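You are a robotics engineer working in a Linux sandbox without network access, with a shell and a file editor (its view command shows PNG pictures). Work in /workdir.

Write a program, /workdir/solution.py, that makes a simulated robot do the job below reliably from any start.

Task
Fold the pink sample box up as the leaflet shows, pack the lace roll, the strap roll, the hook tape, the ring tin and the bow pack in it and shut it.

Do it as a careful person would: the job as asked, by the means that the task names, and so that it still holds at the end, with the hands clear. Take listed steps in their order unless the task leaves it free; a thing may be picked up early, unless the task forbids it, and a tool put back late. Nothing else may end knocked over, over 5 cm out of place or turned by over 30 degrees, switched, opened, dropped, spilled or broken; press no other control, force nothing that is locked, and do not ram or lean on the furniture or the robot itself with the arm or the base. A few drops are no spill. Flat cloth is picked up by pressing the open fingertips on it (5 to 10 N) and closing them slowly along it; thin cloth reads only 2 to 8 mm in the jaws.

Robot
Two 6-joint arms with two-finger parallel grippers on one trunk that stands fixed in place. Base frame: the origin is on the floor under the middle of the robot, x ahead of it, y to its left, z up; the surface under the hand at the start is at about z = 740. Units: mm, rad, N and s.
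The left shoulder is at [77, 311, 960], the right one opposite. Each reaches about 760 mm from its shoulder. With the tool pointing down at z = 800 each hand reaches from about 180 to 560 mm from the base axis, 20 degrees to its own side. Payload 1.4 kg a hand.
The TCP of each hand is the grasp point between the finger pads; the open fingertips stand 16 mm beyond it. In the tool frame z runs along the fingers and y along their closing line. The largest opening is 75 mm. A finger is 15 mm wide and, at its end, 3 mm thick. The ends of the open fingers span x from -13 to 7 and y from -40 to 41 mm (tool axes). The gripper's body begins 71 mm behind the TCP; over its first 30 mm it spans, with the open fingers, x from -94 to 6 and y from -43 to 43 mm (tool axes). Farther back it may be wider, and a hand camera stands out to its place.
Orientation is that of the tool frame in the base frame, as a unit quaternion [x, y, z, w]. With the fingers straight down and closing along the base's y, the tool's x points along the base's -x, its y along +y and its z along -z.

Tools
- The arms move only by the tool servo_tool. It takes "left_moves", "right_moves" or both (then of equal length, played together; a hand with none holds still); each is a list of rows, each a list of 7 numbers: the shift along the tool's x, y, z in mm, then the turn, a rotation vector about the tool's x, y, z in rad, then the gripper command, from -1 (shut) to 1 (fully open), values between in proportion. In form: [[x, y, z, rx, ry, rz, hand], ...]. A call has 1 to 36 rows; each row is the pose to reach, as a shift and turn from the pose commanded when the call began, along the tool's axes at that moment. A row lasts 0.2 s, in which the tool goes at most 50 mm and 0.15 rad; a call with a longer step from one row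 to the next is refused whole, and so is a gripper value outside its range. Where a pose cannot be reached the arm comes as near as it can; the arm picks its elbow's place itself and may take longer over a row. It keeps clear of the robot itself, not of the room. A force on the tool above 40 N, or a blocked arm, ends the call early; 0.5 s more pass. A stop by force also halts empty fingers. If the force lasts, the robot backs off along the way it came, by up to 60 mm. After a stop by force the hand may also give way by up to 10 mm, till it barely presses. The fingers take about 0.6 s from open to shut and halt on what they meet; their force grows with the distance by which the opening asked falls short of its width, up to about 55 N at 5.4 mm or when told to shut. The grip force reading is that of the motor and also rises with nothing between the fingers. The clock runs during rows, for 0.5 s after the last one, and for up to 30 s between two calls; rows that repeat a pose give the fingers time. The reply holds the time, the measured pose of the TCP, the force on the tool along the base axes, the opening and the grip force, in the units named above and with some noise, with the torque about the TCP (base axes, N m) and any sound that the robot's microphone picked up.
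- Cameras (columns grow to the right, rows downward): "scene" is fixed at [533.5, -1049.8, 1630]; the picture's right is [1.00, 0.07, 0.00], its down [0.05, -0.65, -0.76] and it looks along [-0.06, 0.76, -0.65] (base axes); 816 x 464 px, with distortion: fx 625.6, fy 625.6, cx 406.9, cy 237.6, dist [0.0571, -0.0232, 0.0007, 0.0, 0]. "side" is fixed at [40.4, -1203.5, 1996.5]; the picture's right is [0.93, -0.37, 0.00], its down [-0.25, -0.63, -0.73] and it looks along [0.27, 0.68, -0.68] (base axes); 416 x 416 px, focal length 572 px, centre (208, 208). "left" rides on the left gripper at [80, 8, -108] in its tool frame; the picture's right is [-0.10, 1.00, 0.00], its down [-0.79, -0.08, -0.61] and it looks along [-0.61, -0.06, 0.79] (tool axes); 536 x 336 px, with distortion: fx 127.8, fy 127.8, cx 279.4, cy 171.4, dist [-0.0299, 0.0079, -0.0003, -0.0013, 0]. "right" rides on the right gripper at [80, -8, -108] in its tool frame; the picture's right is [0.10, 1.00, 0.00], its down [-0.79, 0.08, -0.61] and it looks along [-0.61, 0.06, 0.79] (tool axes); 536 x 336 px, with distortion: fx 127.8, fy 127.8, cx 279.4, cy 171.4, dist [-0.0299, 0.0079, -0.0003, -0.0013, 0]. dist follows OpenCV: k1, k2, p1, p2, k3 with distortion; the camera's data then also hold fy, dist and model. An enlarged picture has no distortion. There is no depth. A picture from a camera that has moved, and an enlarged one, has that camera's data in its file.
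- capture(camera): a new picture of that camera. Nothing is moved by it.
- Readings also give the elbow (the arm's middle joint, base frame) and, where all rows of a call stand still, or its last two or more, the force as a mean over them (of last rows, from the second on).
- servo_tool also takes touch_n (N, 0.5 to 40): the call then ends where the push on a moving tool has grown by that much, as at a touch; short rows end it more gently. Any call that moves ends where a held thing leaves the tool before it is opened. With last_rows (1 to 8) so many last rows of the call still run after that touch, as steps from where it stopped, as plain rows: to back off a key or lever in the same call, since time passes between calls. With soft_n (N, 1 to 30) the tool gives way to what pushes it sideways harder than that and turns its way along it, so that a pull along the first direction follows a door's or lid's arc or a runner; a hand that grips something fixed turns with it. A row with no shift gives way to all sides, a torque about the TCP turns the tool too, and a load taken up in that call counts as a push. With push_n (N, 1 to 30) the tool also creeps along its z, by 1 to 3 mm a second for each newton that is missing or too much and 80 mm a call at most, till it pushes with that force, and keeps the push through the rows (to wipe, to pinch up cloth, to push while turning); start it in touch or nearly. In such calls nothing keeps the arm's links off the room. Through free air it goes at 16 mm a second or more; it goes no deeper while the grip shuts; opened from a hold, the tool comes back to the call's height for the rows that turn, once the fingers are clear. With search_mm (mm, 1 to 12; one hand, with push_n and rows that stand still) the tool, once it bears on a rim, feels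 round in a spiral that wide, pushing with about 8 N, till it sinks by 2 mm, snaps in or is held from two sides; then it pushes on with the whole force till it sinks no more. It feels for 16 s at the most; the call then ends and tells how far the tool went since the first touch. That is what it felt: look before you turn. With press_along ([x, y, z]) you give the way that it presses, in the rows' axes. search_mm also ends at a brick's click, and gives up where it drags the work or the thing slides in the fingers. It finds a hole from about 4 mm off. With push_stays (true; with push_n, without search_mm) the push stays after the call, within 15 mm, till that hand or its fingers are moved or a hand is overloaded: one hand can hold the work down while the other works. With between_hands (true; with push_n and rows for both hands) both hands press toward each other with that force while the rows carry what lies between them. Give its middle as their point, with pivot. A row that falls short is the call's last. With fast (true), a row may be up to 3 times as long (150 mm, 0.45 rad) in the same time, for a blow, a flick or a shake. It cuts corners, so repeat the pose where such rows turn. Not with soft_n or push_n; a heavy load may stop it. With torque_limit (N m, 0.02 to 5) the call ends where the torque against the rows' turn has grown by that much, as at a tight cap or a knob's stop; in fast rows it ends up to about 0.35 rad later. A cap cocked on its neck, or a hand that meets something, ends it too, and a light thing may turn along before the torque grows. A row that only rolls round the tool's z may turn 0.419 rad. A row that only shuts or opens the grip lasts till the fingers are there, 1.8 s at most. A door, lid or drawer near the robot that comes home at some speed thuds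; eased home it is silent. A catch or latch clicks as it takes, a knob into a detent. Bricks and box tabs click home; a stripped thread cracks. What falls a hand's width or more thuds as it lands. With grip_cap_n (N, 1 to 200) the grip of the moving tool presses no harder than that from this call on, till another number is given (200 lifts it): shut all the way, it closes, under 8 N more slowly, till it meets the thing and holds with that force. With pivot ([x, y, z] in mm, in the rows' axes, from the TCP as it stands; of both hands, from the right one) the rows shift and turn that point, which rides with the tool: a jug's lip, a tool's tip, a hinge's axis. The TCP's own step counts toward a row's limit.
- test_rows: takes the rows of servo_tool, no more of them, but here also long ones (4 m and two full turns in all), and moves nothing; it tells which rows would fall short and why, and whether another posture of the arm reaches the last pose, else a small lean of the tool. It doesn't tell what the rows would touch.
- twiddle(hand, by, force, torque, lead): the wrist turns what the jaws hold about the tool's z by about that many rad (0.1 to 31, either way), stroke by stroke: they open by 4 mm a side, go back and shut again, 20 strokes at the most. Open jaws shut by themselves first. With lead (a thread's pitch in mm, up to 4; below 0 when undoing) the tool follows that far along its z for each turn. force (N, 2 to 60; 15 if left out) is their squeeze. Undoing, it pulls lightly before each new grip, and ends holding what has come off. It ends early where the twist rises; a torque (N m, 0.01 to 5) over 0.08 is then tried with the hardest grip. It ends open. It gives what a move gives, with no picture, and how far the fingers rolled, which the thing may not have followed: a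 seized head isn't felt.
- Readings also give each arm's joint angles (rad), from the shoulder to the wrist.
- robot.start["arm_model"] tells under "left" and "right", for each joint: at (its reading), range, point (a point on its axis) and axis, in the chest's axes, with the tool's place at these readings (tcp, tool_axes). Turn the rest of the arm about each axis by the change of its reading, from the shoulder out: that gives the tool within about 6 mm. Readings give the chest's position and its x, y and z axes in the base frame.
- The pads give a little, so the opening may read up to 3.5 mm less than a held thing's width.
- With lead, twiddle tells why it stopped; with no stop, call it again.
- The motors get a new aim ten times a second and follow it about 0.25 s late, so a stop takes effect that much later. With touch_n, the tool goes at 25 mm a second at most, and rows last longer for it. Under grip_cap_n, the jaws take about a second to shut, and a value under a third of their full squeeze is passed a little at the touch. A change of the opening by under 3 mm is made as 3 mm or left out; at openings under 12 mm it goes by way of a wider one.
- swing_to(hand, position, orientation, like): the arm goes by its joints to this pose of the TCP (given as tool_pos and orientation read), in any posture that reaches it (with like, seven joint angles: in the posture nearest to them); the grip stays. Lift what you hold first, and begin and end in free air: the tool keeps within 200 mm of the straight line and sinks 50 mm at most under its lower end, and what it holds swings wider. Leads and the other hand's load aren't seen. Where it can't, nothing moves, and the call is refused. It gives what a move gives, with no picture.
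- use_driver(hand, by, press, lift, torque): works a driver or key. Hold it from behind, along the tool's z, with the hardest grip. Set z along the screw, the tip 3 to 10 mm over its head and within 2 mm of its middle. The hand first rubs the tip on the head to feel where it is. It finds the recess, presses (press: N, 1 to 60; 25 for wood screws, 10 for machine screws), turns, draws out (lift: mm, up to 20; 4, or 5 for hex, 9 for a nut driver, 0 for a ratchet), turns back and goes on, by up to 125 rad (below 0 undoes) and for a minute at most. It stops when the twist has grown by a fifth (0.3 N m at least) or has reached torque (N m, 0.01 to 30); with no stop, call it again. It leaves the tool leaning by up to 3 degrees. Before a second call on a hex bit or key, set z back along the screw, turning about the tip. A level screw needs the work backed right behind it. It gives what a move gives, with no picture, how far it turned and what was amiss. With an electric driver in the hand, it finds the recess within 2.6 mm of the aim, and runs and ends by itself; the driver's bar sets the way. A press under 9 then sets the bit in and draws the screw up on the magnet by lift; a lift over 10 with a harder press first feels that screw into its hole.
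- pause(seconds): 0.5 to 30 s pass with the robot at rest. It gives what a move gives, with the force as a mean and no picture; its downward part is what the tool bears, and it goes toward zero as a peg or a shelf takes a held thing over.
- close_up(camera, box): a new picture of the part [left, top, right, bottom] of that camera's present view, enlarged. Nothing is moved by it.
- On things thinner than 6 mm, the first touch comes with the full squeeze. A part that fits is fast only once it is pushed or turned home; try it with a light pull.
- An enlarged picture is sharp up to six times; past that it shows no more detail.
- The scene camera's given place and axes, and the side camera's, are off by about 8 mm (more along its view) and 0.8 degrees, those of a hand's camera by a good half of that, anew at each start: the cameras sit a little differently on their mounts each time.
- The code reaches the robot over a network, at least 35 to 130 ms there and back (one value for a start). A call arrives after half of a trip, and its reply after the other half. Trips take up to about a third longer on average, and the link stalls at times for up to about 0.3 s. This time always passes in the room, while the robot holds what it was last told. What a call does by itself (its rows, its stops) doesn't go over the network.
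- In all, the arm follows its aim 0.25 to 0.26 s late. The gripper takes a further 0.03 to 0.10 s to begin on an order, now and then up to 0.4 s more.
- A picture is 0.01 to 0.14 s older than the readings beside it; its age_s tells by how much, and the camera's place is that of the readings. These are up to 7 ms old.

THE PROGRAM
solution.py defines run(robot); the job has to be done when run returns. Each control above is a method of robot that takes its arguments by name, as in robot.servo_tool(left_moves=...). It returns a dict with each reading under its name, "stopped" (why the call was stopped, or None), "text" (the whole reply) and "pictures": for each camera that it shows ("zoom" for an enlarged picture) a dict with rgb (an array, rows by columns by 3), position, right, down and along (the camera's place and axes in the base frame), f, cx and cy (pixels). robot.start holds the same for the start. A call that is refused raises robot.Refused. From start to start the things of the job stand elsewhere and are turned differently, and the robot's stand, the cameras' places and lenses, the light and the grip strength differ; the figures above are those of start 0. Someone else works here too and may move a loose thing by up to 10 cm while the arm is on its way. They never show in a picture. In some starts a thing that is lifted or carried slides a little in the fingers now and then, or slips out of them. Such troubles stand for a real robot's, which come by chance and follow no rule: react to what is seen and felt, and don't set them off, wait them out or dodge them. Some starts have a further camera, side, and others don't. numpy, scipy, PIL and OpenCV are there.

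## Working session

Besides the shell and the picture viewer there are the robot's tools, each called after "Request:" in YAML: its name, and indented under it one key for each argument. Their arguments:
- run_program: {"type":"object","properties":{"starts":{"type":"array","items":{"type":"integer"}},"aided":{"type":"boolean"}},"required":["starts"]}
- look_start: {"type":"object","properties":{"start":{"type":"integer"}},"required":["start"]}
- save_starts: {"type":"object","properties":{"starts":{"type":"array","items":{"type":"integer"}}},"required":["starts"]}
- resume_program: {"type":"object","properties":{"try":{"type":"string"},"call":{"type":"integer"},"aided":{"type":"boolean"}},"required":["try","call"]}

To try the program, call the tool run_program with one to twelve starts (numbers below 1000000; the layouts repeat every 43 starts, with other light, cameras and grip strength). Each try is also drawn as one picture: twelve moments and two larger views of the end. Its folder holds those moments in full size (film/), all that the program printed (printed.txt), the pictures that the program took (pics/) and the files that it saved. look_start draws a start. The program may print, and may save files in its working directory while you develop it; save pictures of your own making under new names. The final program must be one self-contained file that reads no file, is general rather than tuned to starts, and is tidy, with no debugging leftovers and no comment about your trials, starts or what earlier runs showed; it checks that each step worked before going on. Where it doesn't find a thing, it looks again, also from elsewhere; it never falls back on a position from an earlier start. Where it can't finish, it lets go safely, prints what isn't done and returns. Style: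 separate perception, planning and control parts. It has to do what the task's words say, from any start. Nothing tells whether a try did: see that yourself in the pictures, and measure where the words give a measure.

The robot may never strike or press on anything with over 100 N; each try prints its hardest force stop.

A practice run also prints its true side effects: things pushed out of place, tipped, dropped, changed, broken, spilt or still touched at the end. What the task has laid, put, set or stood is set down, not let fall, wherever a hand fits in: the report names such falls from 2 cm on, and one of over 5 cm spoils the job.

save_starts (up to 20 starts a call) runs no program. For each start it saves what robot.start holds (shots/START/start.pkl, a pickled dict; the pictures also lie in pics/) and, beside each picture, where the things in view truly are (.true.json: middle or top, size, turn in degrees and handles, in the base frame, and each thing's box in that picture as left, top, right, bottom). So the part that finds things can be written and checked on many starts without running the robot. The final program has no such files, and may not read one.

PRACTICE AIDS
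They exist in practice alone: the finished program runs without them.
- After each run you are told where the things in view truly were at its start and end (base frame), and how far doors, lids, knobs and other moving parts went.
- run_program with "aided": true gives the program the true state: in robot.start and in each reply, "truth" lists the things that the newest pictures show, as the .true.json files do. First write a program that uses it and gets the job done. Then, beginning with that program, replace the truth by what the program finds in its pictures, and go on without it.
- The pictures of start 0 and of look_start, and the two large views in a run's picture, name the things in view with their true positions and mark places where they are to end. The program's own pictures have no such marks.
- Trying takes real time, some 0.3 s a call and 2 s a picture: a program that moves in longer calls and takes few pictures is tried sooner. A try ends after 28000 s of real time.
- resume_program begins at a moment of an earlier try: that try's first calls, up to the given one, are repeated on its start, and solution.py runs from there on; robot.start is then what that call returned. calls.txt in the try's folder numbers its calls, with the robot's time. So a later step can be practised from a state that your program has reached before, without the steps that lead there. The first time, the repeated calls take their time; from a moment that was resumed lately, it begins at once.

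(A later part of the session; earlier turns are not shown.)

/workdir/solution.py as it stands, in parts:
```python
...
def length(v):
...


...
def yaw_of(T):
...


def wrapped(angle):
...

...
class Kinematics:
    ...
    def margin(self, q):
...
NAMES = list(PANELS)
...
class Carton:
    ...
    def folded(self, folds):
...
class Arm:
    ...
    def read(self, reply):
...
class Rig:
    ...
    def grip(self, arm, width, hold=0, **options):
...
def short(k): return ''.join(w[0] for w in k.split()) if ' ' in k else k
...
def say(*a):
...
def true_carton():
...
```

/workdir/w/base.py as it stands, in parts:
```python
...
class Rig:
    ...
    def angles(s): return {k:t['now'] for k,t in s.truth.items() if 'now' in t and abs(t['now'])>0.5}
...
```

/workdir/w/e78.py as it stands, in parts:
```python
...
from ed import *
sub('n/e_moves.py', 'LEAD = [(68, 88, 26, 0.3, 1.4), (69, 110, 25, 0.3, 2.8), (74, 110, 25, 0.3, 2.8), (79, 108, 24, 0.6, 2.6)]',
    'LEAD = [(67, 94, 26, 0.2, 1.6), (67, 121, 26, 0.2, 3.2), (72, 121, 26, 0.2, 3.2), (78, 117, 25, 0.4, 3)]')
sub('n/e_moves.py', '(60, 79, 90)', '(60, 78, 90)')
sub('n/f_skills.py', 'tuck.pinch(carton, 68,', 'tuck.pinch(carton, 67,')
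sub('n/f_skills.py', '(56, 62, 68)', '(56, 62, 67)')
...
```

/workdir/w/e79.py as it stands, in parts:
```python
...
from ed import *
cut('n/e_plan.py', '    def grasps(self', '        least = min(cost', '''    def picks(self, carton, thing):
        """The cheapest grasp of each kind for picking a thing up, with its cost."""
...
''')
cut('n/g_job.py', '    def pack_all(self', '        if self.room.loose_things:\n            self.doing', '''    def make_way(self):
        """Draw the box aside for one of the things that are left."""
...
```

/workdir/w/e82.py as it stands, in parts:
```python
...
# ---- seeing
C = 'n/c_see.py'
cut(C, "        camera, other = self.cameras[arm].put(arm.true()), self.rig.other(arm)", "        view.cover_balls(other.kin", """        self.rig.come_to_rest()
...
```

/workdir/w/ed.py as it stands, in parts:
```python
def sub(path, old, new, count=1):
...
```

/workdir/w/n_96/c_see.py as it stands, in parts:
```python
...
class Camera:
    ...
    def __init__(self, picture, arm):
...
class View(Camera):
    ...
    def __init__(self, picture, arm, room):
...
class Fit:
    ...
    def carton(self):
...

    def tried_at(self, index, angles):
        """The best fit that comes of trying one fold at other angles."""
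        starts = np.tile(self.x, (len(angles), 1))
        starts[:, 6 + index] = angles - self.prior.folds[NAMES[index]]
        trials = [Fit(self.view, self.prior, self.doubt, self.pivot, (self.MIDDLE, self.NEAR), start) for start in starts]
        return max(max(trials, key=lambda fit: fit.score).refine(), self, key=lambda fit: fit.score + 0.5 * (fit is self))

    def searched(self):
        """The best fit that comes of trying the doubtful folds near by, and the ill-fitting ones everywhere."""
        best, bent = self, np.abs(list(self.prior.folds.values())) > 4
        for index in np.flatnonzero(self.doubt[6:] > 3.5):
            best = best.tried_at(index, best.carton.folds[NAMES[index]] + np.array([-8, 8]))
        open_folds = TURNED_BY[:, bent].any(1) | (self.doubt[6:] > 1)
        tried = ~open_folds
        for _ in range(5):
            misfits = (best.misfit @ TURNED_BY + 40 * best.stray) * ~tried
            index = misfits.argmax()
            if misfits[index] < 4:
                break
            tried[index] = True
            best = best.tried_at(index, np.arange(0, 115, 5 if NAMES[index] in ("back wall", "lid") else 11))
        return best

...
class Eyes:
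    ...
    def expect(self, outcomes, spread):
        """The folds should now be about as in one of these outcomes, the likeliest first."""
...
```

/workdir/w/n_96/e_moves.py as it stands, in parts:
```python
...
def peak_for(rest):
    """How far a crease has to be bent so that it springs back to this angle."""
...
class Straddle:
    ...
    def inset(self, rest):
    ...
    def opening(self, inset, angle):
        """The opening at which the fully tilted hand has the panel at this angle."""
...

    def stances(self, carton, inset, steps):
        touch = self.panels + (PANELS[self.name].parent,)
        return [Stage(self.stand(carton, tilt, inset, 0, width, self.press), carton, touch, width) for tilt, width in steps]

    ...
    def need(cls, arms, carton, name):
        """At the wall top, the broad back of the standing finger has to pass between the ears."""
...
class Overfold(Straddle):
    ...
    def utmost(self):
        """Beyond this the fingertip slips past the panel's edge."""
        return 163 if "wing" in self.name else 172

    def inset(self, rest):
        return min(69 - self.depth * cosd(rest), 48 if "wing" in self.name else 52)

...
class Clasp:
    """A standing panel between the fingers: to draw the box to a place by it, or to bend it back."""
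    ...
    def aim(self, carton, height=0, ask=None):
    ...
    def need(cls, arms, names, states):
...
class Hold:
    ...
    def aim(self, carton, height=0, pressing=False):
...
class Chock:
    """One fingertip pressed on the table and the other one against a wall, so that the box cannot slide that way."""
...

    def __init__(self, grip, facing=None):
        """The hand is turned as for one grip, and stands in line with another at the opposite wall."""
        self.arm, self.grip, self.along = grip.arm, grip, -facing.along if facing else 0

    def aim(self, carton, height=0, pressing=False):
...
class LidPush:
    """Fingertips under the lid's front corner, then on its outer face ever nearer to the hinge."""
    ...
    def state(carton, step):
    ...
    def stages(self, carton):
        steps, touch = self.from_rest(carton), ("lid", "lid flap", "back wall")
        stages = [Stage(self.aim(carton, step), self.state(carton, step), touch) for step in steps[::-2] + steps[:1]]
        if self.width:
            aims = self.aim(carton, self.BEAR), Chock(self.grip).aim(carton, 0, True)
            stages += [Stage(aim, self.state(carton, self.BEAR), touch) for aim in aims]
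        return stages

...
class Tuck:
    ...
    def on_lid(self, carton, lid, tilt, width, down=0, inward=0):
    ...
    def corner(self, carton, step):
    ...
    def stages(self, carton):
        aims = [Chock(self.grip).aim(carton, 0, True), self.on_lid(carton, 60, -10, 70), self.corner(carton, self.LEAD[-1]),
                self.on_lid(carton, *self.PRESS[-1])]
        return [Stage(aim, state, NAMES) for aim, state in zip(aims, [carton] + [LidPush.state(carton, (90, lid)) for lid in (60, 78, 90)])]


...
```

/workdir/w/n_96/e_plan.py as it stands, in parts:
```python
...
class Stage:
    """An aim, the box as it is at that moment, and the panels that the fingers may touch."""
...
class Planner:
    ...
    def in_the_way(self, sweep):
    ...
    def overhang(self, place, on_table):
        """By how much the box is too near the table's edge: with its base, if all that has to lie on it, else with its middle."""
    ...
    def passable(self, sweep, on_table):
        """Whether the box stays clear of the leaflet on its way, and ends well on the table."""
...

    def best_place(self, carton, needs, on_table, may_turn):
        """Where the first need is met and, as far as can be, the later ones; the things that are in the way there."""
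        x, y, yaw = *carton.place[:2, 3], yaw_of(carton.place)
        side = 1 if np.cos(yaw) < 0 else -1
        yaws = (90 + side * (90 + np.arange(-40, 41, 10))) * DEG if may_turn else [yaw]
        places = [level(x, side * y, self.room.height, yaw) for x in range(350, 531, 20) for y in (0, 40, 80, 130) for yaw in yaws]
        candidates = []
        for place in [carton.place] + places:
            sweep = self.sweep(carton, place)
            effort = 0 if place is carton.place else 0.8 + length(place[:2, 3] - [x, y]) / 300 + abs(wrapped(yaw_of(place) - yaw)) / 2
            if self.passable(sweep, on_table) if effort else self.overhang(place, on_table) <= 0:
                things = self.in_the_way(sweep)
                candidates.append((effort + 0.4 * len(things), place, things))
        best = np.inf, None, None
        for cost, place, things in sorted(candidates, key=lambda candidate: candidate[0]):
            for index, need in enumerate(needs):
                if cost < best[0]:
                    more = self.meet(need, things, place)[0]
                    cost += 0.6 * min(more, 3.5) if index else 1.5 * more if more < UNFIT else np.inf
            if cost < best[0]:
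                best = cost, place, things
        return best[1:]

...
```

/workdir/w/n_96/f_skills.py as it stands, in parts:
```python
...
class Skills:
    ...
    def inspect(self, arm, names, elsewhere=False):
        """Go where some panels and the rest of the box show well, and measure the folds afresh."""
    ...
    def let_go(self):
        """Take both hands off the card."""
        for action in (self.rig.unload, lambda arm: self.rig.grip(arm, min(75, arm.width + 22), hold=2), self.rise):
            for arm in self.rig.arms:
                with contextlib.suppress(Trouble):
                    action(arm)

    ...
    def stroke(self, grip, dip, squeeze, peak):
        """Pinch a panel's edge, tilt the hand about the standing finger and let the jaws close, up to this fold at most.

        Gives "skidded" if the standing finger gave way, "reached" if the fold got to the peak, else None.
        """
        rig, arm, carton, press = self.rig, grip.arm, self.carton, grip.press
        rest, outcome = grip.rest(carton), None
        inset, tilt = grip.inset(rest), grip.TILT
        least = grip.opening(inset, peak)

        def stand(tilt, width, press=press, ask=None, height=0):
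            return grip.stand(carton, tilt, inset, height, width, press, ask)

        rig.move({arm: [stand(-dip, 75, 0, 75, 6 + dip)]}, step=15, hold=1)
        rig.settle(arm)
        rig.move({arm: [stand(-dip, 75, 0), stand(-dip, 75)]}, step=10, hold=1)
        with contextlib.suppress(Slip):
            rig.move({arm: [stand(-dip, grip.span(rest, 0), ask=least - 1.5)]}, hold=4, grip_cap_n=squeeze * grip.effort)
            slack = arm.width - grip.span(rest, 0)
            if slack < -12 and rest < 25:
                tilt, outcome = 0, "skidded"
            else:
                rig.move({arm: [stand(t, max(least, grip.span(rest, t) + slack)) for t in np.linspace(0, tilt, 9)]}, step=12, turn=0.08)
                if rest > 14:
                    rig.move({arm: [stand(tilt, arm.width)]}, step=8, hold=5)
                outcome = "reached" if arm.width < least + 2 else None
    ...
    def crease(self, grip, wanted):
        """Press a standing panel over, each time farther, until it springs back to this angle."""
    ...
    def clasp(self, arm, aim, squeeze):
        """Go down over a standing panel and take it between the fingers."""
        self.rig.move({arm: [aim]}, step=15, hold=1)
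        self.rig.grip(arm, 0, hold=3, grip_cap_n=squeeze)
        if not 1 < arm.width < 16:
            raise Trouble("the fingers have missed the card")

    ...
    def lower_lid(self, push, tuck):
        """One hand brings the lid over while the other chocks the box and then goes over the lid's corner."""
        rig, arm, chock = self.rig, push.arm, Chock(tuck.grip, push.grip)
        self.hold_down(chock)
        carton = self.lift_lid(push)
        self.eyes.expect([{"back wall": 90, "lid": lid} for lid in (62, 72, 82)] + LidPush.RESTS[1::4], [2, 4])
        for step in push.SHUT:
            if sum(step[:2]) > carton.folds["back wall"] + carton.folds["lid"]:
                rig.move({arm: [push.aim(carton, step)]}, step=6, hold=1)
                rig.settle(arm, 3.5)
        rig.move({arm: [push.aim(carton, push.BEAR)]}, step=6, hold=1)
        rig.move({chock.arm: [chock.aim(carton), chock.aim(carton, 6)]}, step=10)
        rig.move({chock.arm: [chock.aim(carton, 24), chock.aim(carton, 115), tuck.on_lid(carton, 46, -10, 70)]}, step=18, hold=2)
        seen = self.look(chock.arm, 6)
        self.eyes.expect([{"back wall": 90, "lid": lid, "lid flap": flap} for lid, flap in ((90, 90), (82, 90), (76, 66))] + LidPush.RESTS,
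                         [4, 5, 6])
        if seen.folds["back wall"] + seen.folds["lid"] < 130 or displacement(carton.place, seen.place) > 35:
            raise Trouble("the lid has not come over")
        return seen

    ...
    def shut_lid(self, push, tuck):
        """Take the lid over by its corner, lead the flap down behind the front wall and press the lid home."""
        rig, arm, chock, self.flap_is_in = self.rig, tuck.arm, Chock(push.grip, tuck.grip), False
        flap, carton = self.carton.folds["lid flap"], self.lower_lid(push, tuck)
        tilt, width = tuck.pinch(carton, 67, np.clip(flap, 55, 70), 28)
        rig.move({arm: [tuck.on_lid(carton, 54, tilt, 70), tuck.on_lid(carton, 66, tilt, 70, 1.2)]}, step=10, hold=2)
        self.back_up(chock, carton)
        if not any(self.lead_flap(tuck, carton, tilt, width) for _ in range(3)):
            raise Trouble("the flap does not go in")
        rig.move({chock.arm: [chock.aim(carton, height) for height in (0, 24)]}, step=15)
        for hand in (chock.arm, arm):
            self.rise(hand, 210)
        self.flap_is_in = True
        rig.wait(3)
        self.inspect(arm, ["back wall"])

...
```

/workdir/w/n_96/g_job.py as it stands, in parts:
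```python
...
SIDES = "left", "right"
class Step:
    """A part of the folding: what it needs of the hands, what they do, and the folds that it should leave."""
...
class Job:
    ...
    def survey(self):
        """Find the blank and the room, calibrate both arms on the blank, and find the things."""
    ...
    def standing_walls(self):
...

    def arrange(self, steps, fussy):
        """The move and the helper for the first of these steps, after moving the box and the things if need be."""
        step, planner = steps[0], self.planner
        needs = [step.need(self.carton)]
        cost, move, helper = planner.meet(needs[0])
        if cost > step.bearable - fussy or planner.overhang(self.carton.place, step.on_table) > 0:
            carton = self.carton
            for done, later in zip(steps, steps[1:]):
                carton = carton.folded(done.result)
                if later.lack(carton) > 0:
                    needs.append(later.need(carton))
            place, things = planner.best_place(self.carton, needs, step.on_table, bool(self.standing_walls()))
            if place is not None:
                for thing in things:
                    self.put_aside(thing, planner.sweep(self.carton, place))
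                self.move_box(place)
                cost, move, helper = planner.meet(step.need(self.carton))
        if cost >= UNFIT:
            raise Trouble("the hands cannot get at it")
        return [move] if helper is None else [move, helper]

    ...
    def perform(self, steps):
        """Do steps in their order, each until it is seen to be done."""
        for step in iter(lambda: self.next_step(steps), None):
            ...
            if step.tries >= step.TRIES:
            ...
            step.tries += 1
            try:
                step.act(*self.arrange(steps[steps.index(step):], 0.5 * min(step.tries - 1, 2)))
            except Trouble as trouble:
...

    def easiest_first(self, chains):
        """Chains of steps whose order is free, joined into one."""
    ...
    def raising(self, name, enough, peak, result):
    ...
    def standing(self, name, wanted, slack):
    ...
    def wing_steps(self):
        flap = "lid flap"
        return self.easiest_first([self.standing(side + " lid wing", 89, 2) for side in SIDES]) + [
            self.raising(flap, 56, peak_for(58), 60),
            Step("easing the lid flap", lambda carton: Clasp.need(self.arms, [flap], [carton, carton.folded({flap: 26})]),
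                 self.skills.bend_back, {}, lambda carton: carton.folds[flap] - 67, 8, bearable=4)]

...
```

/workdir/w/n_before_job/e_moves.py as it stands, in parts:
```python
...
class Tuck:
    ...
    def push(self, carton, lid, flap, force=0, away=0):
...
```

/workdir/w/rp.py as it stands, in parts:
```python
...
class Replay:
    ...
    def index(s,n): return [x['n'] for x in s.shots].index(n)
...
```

View /workdir/w/m.png

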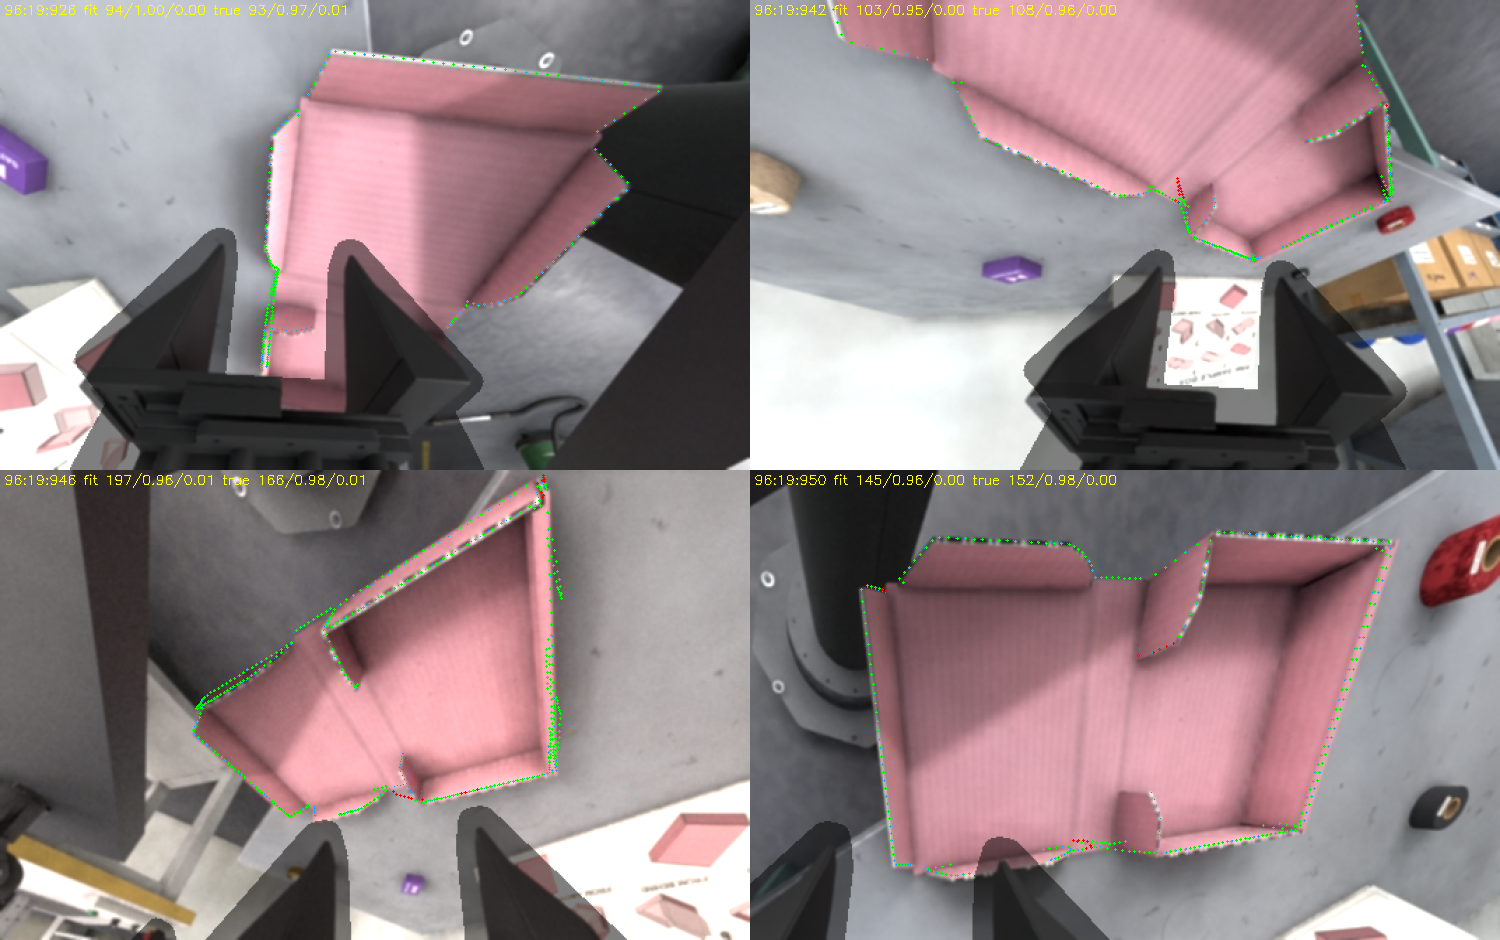

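```bash
cd /workdir; cat w/ed.py; cat > w/e96.py <<'E'
import sys; sys.path.insert(0,'/workdir/w')
from ed import sub
# perception: a far jump of a fold needs clear evidence
sub('n/c_see.py','''    def tried_at(self, index, angles):
        """The best fit that comes of trying one fold at other angles."""''','''    def tried_at(self, index, angles, margin=0.5):
        """The best fit that comes of trying one fold at other angles; a new one has to be better by a margin."""''')
sub('n/c_see.py','fit.score + 0.5 * (fit is self))','fit.score + margin * (fit is self))')
sub('n/c_see.py','''            best = best.tried_at(index, np.arange(0, 115, 5 if NAMES[index] in ("back wall", "lid") else 11))''',
'''            angles = np.arange(0, 115, 5 if NAMES[index] in ("back wall", "lid") else 11)
            best = best.tried_at(index, angles, 0.5 if self.doubt[6 + index] > 3.5 else 4)''')
sub('n/g_job.py','''                    with contextlib.suppress(Trouble):
                        self.skills.inspect(arm, list(step.result), True)''','''                    self.eyes.expect([{}, step.result], 4)
                    with contextlib.suppress(Trouble):
                        self.skills.inspect(arm, list(step.result), True)''')
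# wings: last, and past the upright
sub('n/g_job.py','''        flap = "lid flap"
        return self.easiest_first([self.standing(side + " lid wing", 89, 2) for side in SIDES]) + [
            self.raising(flap, 56, peak_for(58), 60),
            Step("easing the lid flap", lambda carton: Clasp.need(self.arms, [flap], [carton, carton.folded({flap: 26})]),
                 self.skills.bend_back, {}, lambda carton: carton.folds[flap] - 67, 8, bearable=4)]''',
'''        """The wings have to lean inward, so as to pass inside the side walls; the flap is led in later."""
        flap = "lid flap"
        return [self.raising(flap, 56, peak_for(58), 60),
                Step("easing the lid flap", lambda carton: Clasp.need(self.arms, [flap], [carton, carton.folded({flap: 26})]),
                     self.skills.bend_back, {}, lambda carton: carton.folds[flap] - 67, 8, bearable=4)] + \\
            self.easiest_first([self.standing(side + " lid wing", 94, 2) for side in SIDES])''')
sub('n/e_moves.py','return 163 if "wing" in self.name else 172','return 171 if "wing" in self.name else 172')
sub('n/e_moves.py','48 if "wing" in self.name else 52','44 if "wing" in self.name else 52')
# chocks: wherever the other hand stands
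sub('n/e_moves.py','''    def __init__(self, grip, facing=None):
        """The hand is turned as for one grip, and stands in line with another at the opposite wall."""
        self.arm, self.grip, self.along = grip.arm, grip, -facing.along if facing else 0
''','''    def __init__(self, grip, facing):
        """The hand is turned as for a grip, and stands in line with one so far along the opposite wall."""
        self.arm, self.grip, self.along = grip.arm, grip, -facing
''')
sub('n/e_moves.py','''            aims = self.aim(carton, self.BEAR), Chock(self.grip).aim(carton, 0, True)
''','''            aims = [self.aim(carton, self.BEAR)] + [Chock(self.grip, facing).aim(carton, 0, True) for facing in (-30, 30)]
''')
sub('n/e_moves.py','''        aims = [Chock(self.grip).aim(carton, 0, True), self.on_lid(carton, 60, -10, 70), self.corner(carton, self.LEAD[-1]),
                self.on_lid(carton, *self.PRESS[-1])]
        return [Stage(aim, state, NAMES) for aim, state in zip(aims, [carton] + [LidPush.state(carton, (90, lid)) for lid in (60, 78, 90)])]''',
'''        aims = self.on_lid(carton, 60, -10, 70), self.corner(carton, self.LEAD[-1]), self.on_lid(carton, *self.PRESS[-1])
        return [Stage(Chock(self.grip, facing).aim(carton, 0, True), carton, NAMES) for facing in (-25, 25)] + \\
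            [Stage(aim, LidPush.state(carton, (90, lid)), NAMES) for aim, lid in zip(aims, (60, 78, 90))]''')
sub('n/f_skills.py','Chock(tuck.grip, push.grip)','Chock(tuck.grip, push.grip.along)')
sub('n/f_skills.py','Chock(push.grip, tuck.grip)','Chock(push.grip, tuck.grip.along)')
# after repeated failures the box is put elsewhere
sub('n/e_plan.py','def best_place(self, carton, needs, on_table, may_turn):','def best_place(self, carton, needs, on_table, may_turn, unrest):')
sub('n/e_plan.py','''            effort = 0 if place is carton.place else 0.8 + length(place[:2, 3] - [x, y]) / 300 + abs(wrapped(yaw_of(place) - yaw)) / 2
            if self.passable(sweep, on_table) if effort else self.overhang(place, on_table) <= 0:
                things = self.in_the_way(sweep)
                candidates.append((effort + 0.4 * len(things), place, things))''',
'''            effort = 0 if place is carton.place else 0.8 + length(place[:2, 3] - [x, y]) / 300 + abs(wrapped(yaw_of(place) - yaw)) / 2
            if self.passable(sweep, on_table) if effort else self.overhang(place, on_table) <= 0:
                things = self.in_the_way(sweep)
                candidates.append((effort + 0.4 * len(things) + unrest * (effort < 0.95), place, things))''')
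sub('n/e_plan.py','''"""Where the first need is met and, as far as can be, the later ones; the things that are in the way there."""''',
'''"""Where the first need is met and, as far as can be, the later ones; the things that are in the way there.

        `unrest` is the dislike of leaving the box about where it is.
        """''')
sub('n/g_job.py','''    def arrange(self, steps, fussy):
        """The move and the helper for the first of these steps, after moving the box and the things if need be."""
        step, planner = steps[0], self.planner
''','''    def arrange(self, steps):
        """The move and the helper for the first of these steps, after moving the box and the things if need be."""
        step, planner = steps[0], self.planner
        fussy, unrest = 0.5 * min(step.tries - 1, 2), 2 * (step.tries in (3, 5))
''')
sub('n/g_job.py','if cost > step.bearable - fussy or','if cost > step.bearable - fussy - unrest or')
sub('n/g_job.py','bool(self.standing_walls()))','bool(self.standing_walls()), unrest)')
sub('n/g_job.py','self.arrange(steps[steps.index(step):], 0.5 * min(step.tries - 1, 2))','self.arrange(steps[steps.index(step):])')
# wall top: the standing finger must not skid over the first of the two creases
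sub('n/e_moves.py','''    def stances(self, carton, inset, steps):''','''    def limits(self, rest, peak, squeeze):
        """The least opening and the force of a stroke. At the wall top, the standing finger must not be drawn over the crease."""
        least = self.opening(self.inset(rest), peak)
        if self.name == "wall top":
            return max(least, np.interp(rest, (11, 17), (51, 43))), min(squeeze, 16)
        return least, squeeze * self.effort

    def stances(self, carton, inset, steps):''')
sub('n/f_skills.py','''        least = grip.opening(inset, peak)
''','''        least, squeeze = grip.limits(rest, peak, squeeze)
''')
sub('n/f_skills.py','grip_cap_n=squeeze * grip.effort)','grip_cap_n=squeeze)')
# a lid that is stuck on a wing is not taken for shut
sub('n/f_skills.py','for lid in (62, 72, 82)] + LidPush.RESTS[1::4]','for lid in (62, 72, 82, 42)] + LidPush.RESTS[1::4]')
sub('n/f_skills.py','seen.folds["lid"] < 130 or','seen.folds["lid"] < 140 or')
E
python3 w/e96.py && cat > w/z10.py <<'E'

def main(job):
    job.survey()
    job.perform([job.raising("wall top", 20, 100, 25)])
    job.perform(job.wing_steps())
    t = true_carton(); say('RESULT', {short(k): round(v, 1) for k, v in t.folds.items() if abs(v) > 1})
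E
python3 w/mk.py w/z10.py && python3 -c "import ast;ast.parse(open('solution.py').read())"; cat w/mocks.sh
```

```text
def sub(path, old, new, count=1):
    path='/workdir/'+path; s=open(path).read(); assert old in s, (path, old); open(path,'w').write(s.replace(old,new,count))
def cut(path, a, b, new):
    path='/workdir/'+path; s=open(path).read(); i=s.index(a); j=s.index(b,i) if b else len(s); open(path,'w').write(s[:i]+new+s[j:])
#!/bin/bash
cd /workdir; export OMP_NUM_THREADS=1
echo "$@" | tr ' ' '\n' | xargs -P 2 -I{} sh -c 'timeout 900 python3 w/mock.py {} > w/mocks/{}.txt 2>&1'
```

Request:
run_program:
  starts: [2,16,19]
  aided: true

```text
start 2: the program ran to its end; ended at 496 s after 305 calls; force stops 0; side effects: none; picture: runs/097_start2/film.png
truly, at the start (base frame, mm): pink sample box middle [387.0, -8.0, 741.0], turned 43.0 degrees; lace roll middle [476.0, 331.0, 752.0], turned 38.0 degrees; pink sample box inside top [386.0, -7.0, 743.0], turned 43.0 degrees; strap roll middle [269.0, 362.0, 749.0], turned 61.0 degrees; hook tape middle [451.0, -411.0, 754.0], turned 102.0 degrees; ring tin middle [478.0, -262.0, 750.0], turned -73.0 degrees; bow pack middle [353.0, -288.0, 751.0], turned -63.0 degrees; pink sample box back wall middle [316.0, 68.0, 741.0], turned to -0.0 degrees (shut 90.0, open 0.0); pink sample box lid middle [249.0, 141.0, 741.0], turned to -0.0 degrees (shut 90.0, open 0.0); pink sample box right back ear middle [407.0, 152.0, 741.0], turned to 0.0 degrees (shut 90.0, open 0.0); pink sample box right lid wing middle [331.0, 221.0, 741.0], turned to 0.0 degrees (shut 90.0, open 0.0); pink sample box left back ear middle [225.0, -16.0, 741.0], turned to 0.0 degrees (shut 90.0, open 0.0); pink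 sample box left lid wing middle [163.0, 66.0, 741.0], turned to 0.0 degrees (shut 90.0, open 0.0); pink sample box lid flap middle [184.0, 211.0, 741.0], turned to 0.0 degrees (shut 90.0, open 0.0); pink sample box right side middle [478.0, 76.0, 741.0], turned to 0.0 degrees (shut 90.0, open 0.0); pink sample box left side middle [296.0, -92.0, 741.0], turned to 0.0 degrees (shut 90.0, open 0.0)
truly, at the end (base frame, mm): pink sample box middle [379.0, 1.0, 742.0], turned 42.0 degrees; lace roll middle [476.0, 331.0, 752.0], turned 38.0 degrees; pink sample box inside top [378.0, 2.0, 743.0], turned 42.0 degrees; strap roll middle [269.0, 362.0, 749.0], turned 61.0 degrees; hook tape middle [451.0, -411.0, 754.0], turned 102.0 degrees; ring tin middle [478.0, -262.0, 750.0], turned -73.0 degrees; bow pack middle [353.0, -288.0, 751.0], turned -63.0 degrees; pink sample box right lid wing middle [325.0, 230.0, 742.0], turned to 0.0 degrees (shut 90.0, open 0.0); pink sample box left front ear middle [359.0, -162.0, 742.0], turned to 0.0 degrees (shut 90.0, open 0.0); pink sample box lid middle [242.0, 151.0, 741.0], turned to 0.0 degrees (shut 90.0, open 0.0); pink sample box right back ear middle [401.0, 161.0, 742.0], turned to 0.0 degrees (shut 90.0, open 0.0); pink sample box lid flap middle [179.0, 221.0, 742.0], turned to 0.0 degrees (shut 90.0, open 0.0); pink sample box back wall middle [309.0, 78.0, 742.0], turned to 0.0 degrees (shut 90.0, open 0.0); pink sample box left side middle [287.0, -83.0, 742.0], turned to 0.0 degrees (shut 90.0, open 0.0); pink sample box inner wall middle [482.0, -113.0, 752.0], turned to 1.5 degrees (shut 90.0, open 0.0); pink sample box left lid wing middle [156.0, 77.0, 741.0], turned to -0.0 degrees (shut 90.0, open 0.0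)
truly, parts that move: pink sample box back wall turns from 90 (shut) to 0 (open) degrees: -0 at the start, -0 to -0 on the way, 0 at the end; pink sample box lid turns from 90 (shut) to 0 (open) degrees: -0 at the start, -0 to -0 on the way, 0 at the end; pink sample box right back ear turns from 90 (shut) to 0 (open) degrees: 0 at the start, 0 to 0 on the way, 0 at the end; pink sample box right lid wing turns from 90 (shut) to 0 (open) degrees: 0 at the start, 0 to 0 on the way, 0 at the end; pink sample box left back ear turns from 90 (shut) to 0 (open) degrees: 0 at the start, 0 to 0 on the way, 0 at the end; pink sample box left lid wing turns from 90 (shut) to 0 (open) degrees: 0 at the start, 0 to 0 on the way, -0 at the end; pink sample box lid flap turns from 90 (shut) to 0 (open) degrees: 0 at the start, 0 to 0 on the way, 0 at the end; pink sample box right side turns from 90 (shut) to 0 (open) degrees: 0 at the start, 0 to 0 on the way, 0 at the end
bending up the lid flap: the hands cannot get at it; trying again
bending up the lid flap: the hands cannot get at it; trying again
bending up the lid flap: the hands cannot get at it; trying again
bending up the lid flap: the hands cannot get at it; trying again
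bending up the lid flap: the hands cannot get at it; trying again
bending up the lid flap: the hands cannot get at it; trying again
305/495s FAILED bending up the lid flap Trouble('it does not stay as it should')

start 16: the program ran to its end; ended at 865 s after 568 calls; force stops 1, the hardest at 40 N; side effects: none; picture: runs/097_start16/film.png
truly, at the start (base frame, mm): pink sample box middle [442.0, 109.0, 741.0], turned -173.0 degrees; lace roll middle [413.0, 350.0, 752.0], turned 75.0 degrees; pink sample box inside top [442.0, 108.0, 743.0], turned -173.0 degrees; strap roll middle [689.0, 398.0, 749.0], turned -109.0 degrees; hook tape middle [462.0, -288.0, 754.0], turned -115.0 degrees; ring tin middle [564.0, -313.0, 750.0], turned 148.0 degrees; bow pack middle [320.0, -401.0, 751.0], turned -11.0 degrees; pink sample box inner wall middle [422.0, 264.0, 741.0], turned to 0.0 degrees (shut 90.0, open 0.0); pink sample box wall top middle [426.0, 238.0, 741.0], turned to -0.0 degrees (shut 90.0, open 0.0); pink sample box right front ear middle [306.0, 199.0, 741.0], turned to -0.0 degrees (shut 90.0, open 0.0); pink sample box front wall middle [429.0, 213.0, 741.0], turned to -0.0 degrees (shut 90.0, open 0.0); pink sample box left front ear middle [552.0, 231.0, 741.0], turned to -0.0 degrees (shut 90.0, open 0.0); moulded cup middle [592.0, 846.0, 1000.0], turned 180.0 degrees; pink sample box lid flap middle [480.0, -186.0, 741.0], turned to 0.0 degrees (shut 90.0, open 0.0); pink sample box right lid wing middle [355.0, -110.0, 741.0], turned to 0.0 degrees (shut 90.0, open 0.0)
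truly, at the end (base frame, mm): pink sample box middle [365.0, 80.0, 742.0], turned -164.0 degrees; lace roll middle [413.0, 350.0, 752.0], turned 75.0 degrees; pink sample box inside top [365.0, 78.0, 743.0], turned -164.0 degrees; strap roll middle [689.0, 398.0, 749.0], turned -109.0 degrees; hook tape middle [462.0, -288.0, 754.0], turned -115.0 degrees; ring tin middle [564.0, -313.0, 750.0], turned 148.0 degrees; bow pack middle [320.0, -401.0, 751.0], turned -11.0 degrees; pink sample box lid flap middle [446.0, -197.0, 757.0], turned to 59.1 degrees (shut 90.0, open 0.0); pink sample box inner wall middle [322.0, 228.0, 752.0], turned to 0.2 degrees (shut 90.0, open 0.0); pink sample box left front ear middle [454.0, 217.0, 742.0], turned to 0.1 degrees (shut 90.0, open 0.0); pink sample box wall top middle [329.0, 205.0, 743.0], turned to 21.2 degrees (shut 90.0, open 0.0); pink sample box front wall middle [336.0, 180.0, 742.0], turned to 0.0 degrees (shut 90.0, open 0.0); pink sample box right lid wing middle [330.0, -145.0, 759.0], turned to 93.8 degrees (shut 90.0, open 0.0); pink sample box lid middle [422.0, -115.0, 741.0], turned to 0.0 degrees (shut 90.0, open 0.0); pink sample box left side middle [484.0, 115.0, 742.0], turned to 0.1 degrees (shut 90.0, open 0.0); pink sample box right front ear middle [216.0, 148.0, 742.0], turned to 0.1 degrees (shut 90.0, open 0.0)
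truly, parts that move: pink sample box inner wall turns from 90 (shut) to 0 (open) degrees: 0 at the start, -0.5 to 12.4 on the way, 0.2 at the end; pink sample box wall top turns from 90 (shut) to 0 (open) degrees: -0 at the start, -0 to 44.4 on the way, 21.2 at the end; pink sample box right front ear turns from 90 (shut) to 0 (open) degrees: -0 at the start, -0 to 0.2 on the way, 0.1 at the end; pink sample box front wall turns from 90 (shut) to 0 (open) degrees: -0 at the start, -0.1 to 0.1 on the way, 0 at the end; pink sample box left front ear turns from 90 (shut) to 0 (open) degrees: -0 at the start, -0 to 0.1 on the way, 0.1 at the end; pink sample box lid flap turns from 90 (shut) to 0 (open) degrees: 0 at the start, 0 to 106.1 on the way, 59.1 at the end; pink sample box right lid wing turns from 90 (shut) to 0 (open) degrees: 0 at the start, 0 to 164.4 on the way, 93.8 at the end; pink sample box right side turns from 90 (shut) to 0 (open) degrees: 0 at the start, 0 to 0.1 on the way, 0.1 at the end
bending up the lid flap: a move fell short: stopped in row 9 (right hand): the force on the tool passed its limit at 40 N (the readings are from after the stop); the commanded pose is now the measured one; trying again
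bending up the left lid wing: the hands cannot get at it; trying again
bending up the left lid wing: the hands cannot get at it; trying again
bending up the left lid wing: the hands cannot get at it; trying again
bending up the left lid wing: the hands cannot get at it; trying again
bending up the left lid wing: the hands cannot get at it; trying again
bending up the left lid wing: the hands cannot get at it; trying again
568/865s FAILED bending up the left lid wing Trouble('it does not stay as it should')

start 19: the program ran to its end; ended at 595 s after 358 calls; force stops 0; side effects: none; picture: runs/097_start19/film.png
truly, at the start (base frame, mm): pink sample box middle [508.0, 129.0, 741.0], turned 149.0 degrees; lace roll middle [399.0, 373.0, 752.0], turned -15.0 degrees; pink sample box inside top [507.0, 128.0, 743.0], turned 149.0 degrees; strap roll middle [662.0, 398.0, 749.0], turned -39.0 degrees; hook tape middle [527.0, -234.0, 754.0], turned 137.0 degrees; ring tin middle [364.0, -251.0, 750.0], turned 129.0 degrees; bow pack middle [646.0, -250.0, 751.0], turned -60.0 degrees; pink sample box right side middle [402.0, 193.0, 741.0], turned to 0.0 degrees (shut 90.0, open 0.0); pink sample box right back ear middle [349.0, 104.0, 741.0], turned to 0.0 degrees (shut 90.0, open 0.0); pink sample box right front ear middle [457.0, 284.0, 741.0], turned to -0.0 degrees (shut 90.0, open 0.0); pink sample box right lid wing middle [305.0, 11.0, 741.0], turned to 0.0 degrees (shut 90.0, open 0.0); pink sample box back wall middle [455.0, 39.0, 741.0], turned to -0.0 degrees (shut 90.0, open 0.0); pink sample box front wall middle [562.0, 219.0, 741.0], turned to -0.0 degrees (shut 90.0, open 0.0); pink sample box wall top middle [575.0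, 241.0, 741.0], turned to -0.0 degrees (shut 90.0, open 0.0); pink sample box lid middle [404.0, -46.0, 741.0], turned to 0.0 degrees (shut 90.0, open 0.0); pink sample box inner wall middle [588.0, 263.0, 741.0], turned to 0.0 degrees (shut 90.0, open 0.0)
truly, at the end (base frame, mm): pink sample box middle [512.0, 125.0, 742.0], turned 150.0 degrees; lace roll middle [399.0, 373.0, 752.0], turned -15.0 degrees; pink sample box inside top [511.0, 124.0, 743.0], turned 150.0 degrees; strap roll middle [662.0, 398.0, 749.0], turned -39.0 degrees; hook tape middle [527.0, -234.0, 754.0], turned 137.0 degrees; ring tin middle [364.0, -251.0, 750.0], turned 129.0 degrees; bow pack middle [646.0, -250.0, 751.0], turned -60.0 degrees; pink sample box right lid wing middle [325.0, -5.0, 759.0], turned to 94.1 degrees (shut 90.0, open 0.0); pink sample box lid flap middle [367.0, -125.0, 757.0], turned to 60.2 degrees (shut 90.0, open 0.0); pink sample box lid middle [410.0, -51.0, 741.0], turned to -0.0 degrees (shut 90.0, open 0.0); pink sample box left lid wing middle [491.0, -101.0, 759.0], turned to 95.4 degrees (shut 90.0, open 0.0); pink sample box back wall middle [459.0, 35.0, 742.0], turned to 0.0 degrees (shut 90.0, open 0.0); pink sample box right back ear middle [352.0, 98.0, 742.0], turned to -0.0 degrees (shut 90.0, open 0.0); pink sample box left back ear middle [567.0, -27.0, 742.0], turned to 0.0 degrees (shut 90.0, open 0.0); pink sample box right side middle [404.0, 187.0, 742.0], turned to 0.1 degrees (shut 90.0, open 0.0); pink sample box right front ear middle [458.0, 280.0, 742.0], turned to 0.1 degrees (shut 90.0, open 0.0)
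truly, parts that move: pink sample box right side turns from 90 (shut) to 0 (open) degrees: 0 at the start, 0 to 0.1 on the way, 0.1 at the end; pink sample box right back ear turns from 90 (shut) to 0 (open) degrees: 0 at the start, 0 to 0 on the way, -0 at the end; pink sample box right front ear turns from 90 (shut) to 0 (open) degrees: -0 at the start, -0 to 0.1 on the way, 0.1 at the end; pink sample box right lid wing turns from 90 (shut) to 0 (open) degrees: 0 at the start, 0 to 165.4 on the way, 94.1 at the end; pink sample box back wall turns from 90 (shut) to 0 (open) degrees: -0 at the start, -0.1 to 0.1 on the way, 0 at the end; pink sample box front wall turns from 90 (shut) to 0 (open) degrees: -0 at the start, -0.1 to -0 on the way, -0 at the end; pink sample box wall top turns from 90 (shut) to 0 (open) degrees: -0 at the start, -0 to 47 on the way, 22.1 at the end; pink sample box lid turns from 90 (shut) to 0 (open) degrees: 0 at the start, -0.2 to 0 on the way, -0 at the end
358/595s FINISHED
```

```bash
cd /workdir; for s in 2 16 19; do python3 w/lg.py 97 $s | grep -E ">> (raise|crease)|RESULT" | cut -c1-520; python3 w/hist.py 97 $s wt iw rlw llw lf| cut -c1-400; done
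```

```text
92 >> raise_panel (r wall top -1 L0 A26) 20 100 cost 0.2.. d3s15p100 reached 67.5/15 50.4/0 =0; {wt=9} d3s16p100 67.5/12 54.3/8 =11; {wt=18} d2s18p100 66.1/16 55.2/8 =17; {wt=21} d2s19p100 reached 66.4/17 53.8/8 43.4/18 =22;.
[bending up the wall top] 118: wt=11; 129: wt=16; 138: wt=21
95 >> raise_panel (l wall top 1 L0 A-14) 20 100 cost 0. {wt=6} d3s15p100 reached 66.7/9 49.2/0 =8; {wt=13} d3s16p100 reached 65.5/17 50.9/5 =14; {wt=18} d2s18p100 reached 66.0/11 50.2/4 =18; {wt=22} d2s19p100 reached 65.0/11 43.7/12 43.7/11 =21;.
150 >> raise_panel (r lid flap -1 L0 A56) 56 101.87878787878788 cost 0.5.
199 >> raise_panel (r lid flap -1 L-6 A28) 56 101.87878787878788 cost 0.5.. d2s19p102 skidded 46.1/13 =23; {lf=54} d2s18p102 reached 58.3/18 34.3/0 33.8/0 =53; {lf=59} d2s18p110 reached 30.7/3 29.3/0 29.3/0 =59;.
241 >> raise_panel (r right lid wing -1 L0 A-25) 55 128 cost 1.4. {rlw=3} d3s18p128 reached 57.6/17 21.4/0 =7; {rlw=8 !rlw:-7} d3s19p128 54.7/22 33.4/22 =15; {rlw=22} d2s19p128 54.0/14 32.4/20 =23; {rlw=31} d2s19p128 52.3/19 30.7/19 30.2/22 =33; {rlw=53} d2s19p128 reached 49.0/9 21.1/0 20.9/0 =54;.
327 >> crease Overfold(r right lid wing -1 L0 A0) 94 cost 0.3. {rlw=93}
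[bending up the wall top] 111: wt=9; 122: wt=14; 133: wt=18; 145: wt=21; [bending up the lid flap] 174: lf=22; 224: lf=53; 236: lf=59; [bending up the right lid wing] 256: rlw=7; 264: rlw=15; 273: rlw=23; 285: rlw=33; 297: rlw=54; [creasing the right lid wing] 346: rlw=94
95 >> raise_panel (l wall top 1 L-6 A-26) 20 100 cost 1.1. {wt=5} d3s15p100 reached 67.0/13 50.9/0 =7; {wt=9} d3s16p100 reached 66.1/9 51.1/3 =12; {wt=14} d2s18p100 reached 66.8/15 52.6/6 =16; {wt=18} d2s19p100 reached 65.3/12 48.4/5 46.4/5 =19; {wt=21} d2s19p100 reached 65.2/10 43.0/9 43.0/9 =22;.
161 >> raise_panel (r lid flap -1 L-6 A0) 56 101.87878787878788 cost 1.6. {lf=9} d3s19p102 reached 58.1/21 33.1/0 =14; {lf=17} d2s19p102 reached 56.5/13 32.2/0 =19; {lf=20} d2s19p102 skidded 48.2/10 =20; {lf=34} d2s18p102 reached 50.8/12 34.7/1 34.6/0 =33; {lf=52} d2s18p102 reached 45.7/4 34.4/0 34.4/0 =52; {lf=60} d2s18p112 reached 42.7/2 26.6/0 26.5/0 =60;.
236 >> raise_panel (r right lid wing 1 L0 A0) 55 128 cost 0.1. {rlw=22} d3s18p128 59.2/17 38.5/6 =24; {rlw=62} d2s18p128 reached 57.6/16 30.8/0 20.3/0 =62;.
266 >> crease Overfold(r right lid wing 1 L0 A0) 94 cost 0.1. {rlw=94}
285 >> raise_panel (r left lid wing -1 L0 A25) 55 128 cost 0.7.. d3s18p128 reached 63.9/15 21.1/0 =0; {llw=11} d3s19p128 62.3/21 32.8/0 =9; {llw=29} d2s19p128 61.6/22 40.0/7 =27; {llw=63} d2s19p128 reached 53.6/9 19.3/0 18.9/0 =63;.
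339 >> crease Overfold(r left lid wing -1 L0 A25) 94 cost 0.5. {llw=94}
358 RESULT {'wt': 22.1, 'lf': 60.2, 'rlw': 94.1, 'llw': 95.4}
[bending up the wall top] 110: wt=8; 121: wt=12; 132: wt=16; 144: wt=20; 156: wt=22; [bending up the lid flap] 177: lf=14; 187: lf=19; 209: lf=33; 219: lf=52; 231: lf=60; [bending up the right lid wing] 251: rlw=24; 261: rlw=62; [creasing the right lid wing] 285: rlw=94; [bending up the left lid wing] 311: llw=9; 322: llw=27; 334: llw=63; [creasing the left lid wing] 358: llw=95
```

```bash
cd /workdir; python3 w/mk.py; time bash w/mocks.sh 2 15 16 19; for s in 2 15 16 19; do echo "== $s"; grep -E "FINISHED|FAILED|Traceback|Error|TROUBLE" w/mocks/$s.txt | head -5; grep -E ">> (raise_panel .*(wing|flap)|crease .*wing|shut_lid|draw)" w/mocks/$s.txt | sed -E 's/.*>> //; s/name=|side=|Straddle|Overfold//g' | cut -c1-120 | tail -n 9; done
```

```text
== 2
Traceback (most recent call last):
raise_panel (l left lid wing 1 lean=6 along=25) 55 128 cost 0.8
crease (l left lid wing 1 lean=0 along=0) 94 cost 0.1
crease (l left lid wing -1 lean=0 along=-12.5) 94 cost -0.0
draw Clasp(r front wall -1 lean=0 along=0) cost -0.1
crease (l left lid wing -1 lean=0 along=0) 94 cost 0.0
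crease (l left lid wing -1 lean=0 along=0) 94 cost 0.0
draw Clasp(r front wall -1 lean=0 along=0) cost -0.3
crease (l left lid wing -1 lean=0 along=0) 94 cost -0.1
crease (l left lid wing -1 lean=0 along=-12.5) 94 cost -0.0
== 15
Traceback (most recent call last):
raise_panel (r right lid wing -1 lean=12 along=-25) 55 128 cost 1.5
crease (r right lid wing -1 lean=0 along=0) 94 cost 0.0
crease (r right lid wing 1 lean=0 along=12.5) 94 cost -0.1
draw Clasp(l front wall 1 lean=0 along=-30) cost -0.2
crease (r right lid wing 1 lean=0 along=0) 94 cost -0.1
crease (r right lid wing 1 lean=8 along=-25) 94 cost 0.2
draw Clasp(l right side 1 lean=10 along=0) cost -0.2
crease (r right lid wing 1 lean=0 along=0) 94 cost -0.3
crease (r right lid wing 1 lean=0 along=25) 94 cost -0.1
== 16
Traceback (most recent call last):
raise_panel (r left lid wing -1 lean=12 along=0) 55 128 cost 2.0
crease (r left lid wing -1 lean=8 along=0) 94 cost 1.7
crease (r left lid wing -1 lean=8 along=25) 94 cost 1.6
draw Clasp(l front wall 1 lean=0 along=-30) cost -0.3
crease (r left lid wing -1 lean=0 along=-25) 94 cost 0.0
crease (r left lid wing -1 lean=0 along=0) 94 cost -0.1
draw Clasp(l right side 1 lean=-10 along=0) cost -0.3
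crease (r left lid wing -1 lean=0 along=25) 94 cost 0.3
crease (r left lid wing -1 lean=0 along=25) 94 cost 0.1
== 19
Traceback (most recent call last):
raise_panel (r left lid wing -1 lean=12 along=-12.5) 55 128 cost 1.7
crease (r left lid wing -1 lean=8 along=-12.5) 94 cost 1.5
crease (r left lid wing -1 lean=8 along=-12.5) 94 cost 1.3
draw Clasp(l right side -1 lean=0 along=0) cost 0.0
crease (r left lid wing -1 lean=0 along=0) 94 cost -0.0
crease (r left lid wing -1 lean=8 along=0) 94 cost 0.1
draw Clasp(l right side -1 lean=0 along=0) cost -0.3
crease (r left lid wing -1 lean=0 along=0) 94 cost 0.2
crease (r left lid wing -1 lean=0 along=12.5) 94 cost -0.1
real	3m41.015s
user	5m30.320s
sys	0m42.103s
```

```bash
cd /workdir; grep -n "crease\|overfold\|89\|88" w/mock.py | cut -c1-220
```

```text
(no output)
```

```bash
cd /workdir; cat w/mock.py | cut -c1-200; tail -n 8 w/mocks/2.txt | cut -c1-200
```

```text
"""Kinematic mock: eyes are stubbed, folds take the expected result. mock.py start"""
import sys,pickle,json,numpy as np,glob,time
from scipy.spatial.transform import Rotation as Rot
def load(extra=''):
    ns={}; exec(compile(''.join(open(f).read() for f in sorted(glob.glob('/workdir/n/*.py')))+open('/workdir/w/practice.py').read()+extra,'sol','exec'),ns); ns['LOG']['offline']=True; return ns
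def truth(n):
    th={}
    for f in glob.glob('/workdir/shots/%d/pics/*.true.json'%n):
        for t in json.load(open(f))['things']: th[t['name']]=t
    return th
class Mock:
    class Refused(Exception): pass
    def __init__(s,n):
        s.start=pickle.load(open('/workdir/shots/%d/start.pkl'%n,'rb')); s.r={k:v for k,v in s.start.items() if k not in('pictures','arm_model','truth')}; s.r['time_s']=0; s.shut=3
    def servo_tool(s,**k):
        for side in ('left','right'):
            rows=k.get(side+'_moves')
            if not rows: continue
            assert len(rows)<=36; a=np.array([[0]*7]+rows); assert abs(a[:,6]).max()<=1
            assert np.linalg.norm(np.diff(a[:,:3],axis=0),axis=1).max()<=50,'step'
            assert (Rot.from_rotvec(a[:-1,3:6]).inv()*Rot.from_rotvec(a[1:,3:6])).magnitude().max()<=0.15,'turn'
            R=Rot.from_quat(s.r[side+'_orientation']); r=rows[-1]
            s.r[side+'_tool_pos']=list(np.array(s.r[side+'_tool_pos'])+R.apply(r[:3])); R=R*Rot.from_rotvec(r[3:6]); s.r[side+'_orientation']=list(R.as_quat())
            s.r[side+'_width']=max((r[6]+1)*37.5,s.shut); n=len(rows)
        s.r['time_s']+=0.2*n+0.7
        return dict(s.r,stopped=None,text='time_s')
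    def pause(s,seconds): s.r['time_s']+=seconds; return dict(s.r,stopped=None,text='time_s')
def setup(n,ns,edge=None):
    m=Mock(n); job=ns['Job'](m); ns['LOG']['job']=job; th=truth(n); b=th['pink sample box']; level=ns['level']; e=job.eyes
    e.carton=ns['Carton'](level(*b['centre'][:2],740,b['yaw']*np.pi/180))
    for t in job.room.things: t.place=level(*th[t.name]['centre'][:2],740,th[t.name]['yaw']*np.pi/180)
    try: vars(job.room).update(json.load(open('/workdir/w/rooms.json'))[str(n)])
    except Exception: job.room.near_edge=edge or 260; job.room.leaflet_foot=job.room.near_edge+400; job.room.leaflet_span=(-150,250); job.room.ends=(-520,640)
    def look(arm,drift=3):
        e.carton=e.carton.folded(e.outcomes[0]); e.outcomes=[{}]; e.room.rivals=[]; ns['LOG']['looks']=ns['LOG'].get('looks',0)+1; return e.carton
    job.skills.look=look; job.skills.refind=lambda a,t,r:setattr(t,"seen",True); job.take_stock=lambda:None
    old=job.skills.transfer
    def transfer(pick,put):
        m.shut=pick.span; old(pick,put); m.shut=3
    job.skills.transfer=transfer
    old2=job.skills.lock_front
    def lock(*a):
        m.shut=10; old2(*a); m.shut=3; job.rig.clicks=2
    job.skills.lock_front=lock
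    return m,job
if __name__=='__main__':
    ns=load(); m,job=setup(int(sys.argv[1]),ns); t=time.time()
    try: job.fold_and_pack()
    finally: pickle.dump(ns['LOG']['states'],open('/workdir/w/mocks/%s.pkl'%sys.argv[1],'wb'))
    print('cpu',time.time()-t,'calls',ns['LOG']['n'],'looks',ns['LOG']['looks'])
663/1383s >> crease Overfold(l name=left lid wing side=-1 lean=0 along=-12.5) 94 cost -0.0
Traceback (most recent call last):
  File "/workdir/w/mock.py", line 48, in <module>
    try: job.fold_and_pack()
         ~~~~~~~~~~~~~~~~~^^
  File "sol", line 2839, in fold_and_pack
  File "sol", line 2729, in perform
Trouble: it does not stay as it should
```

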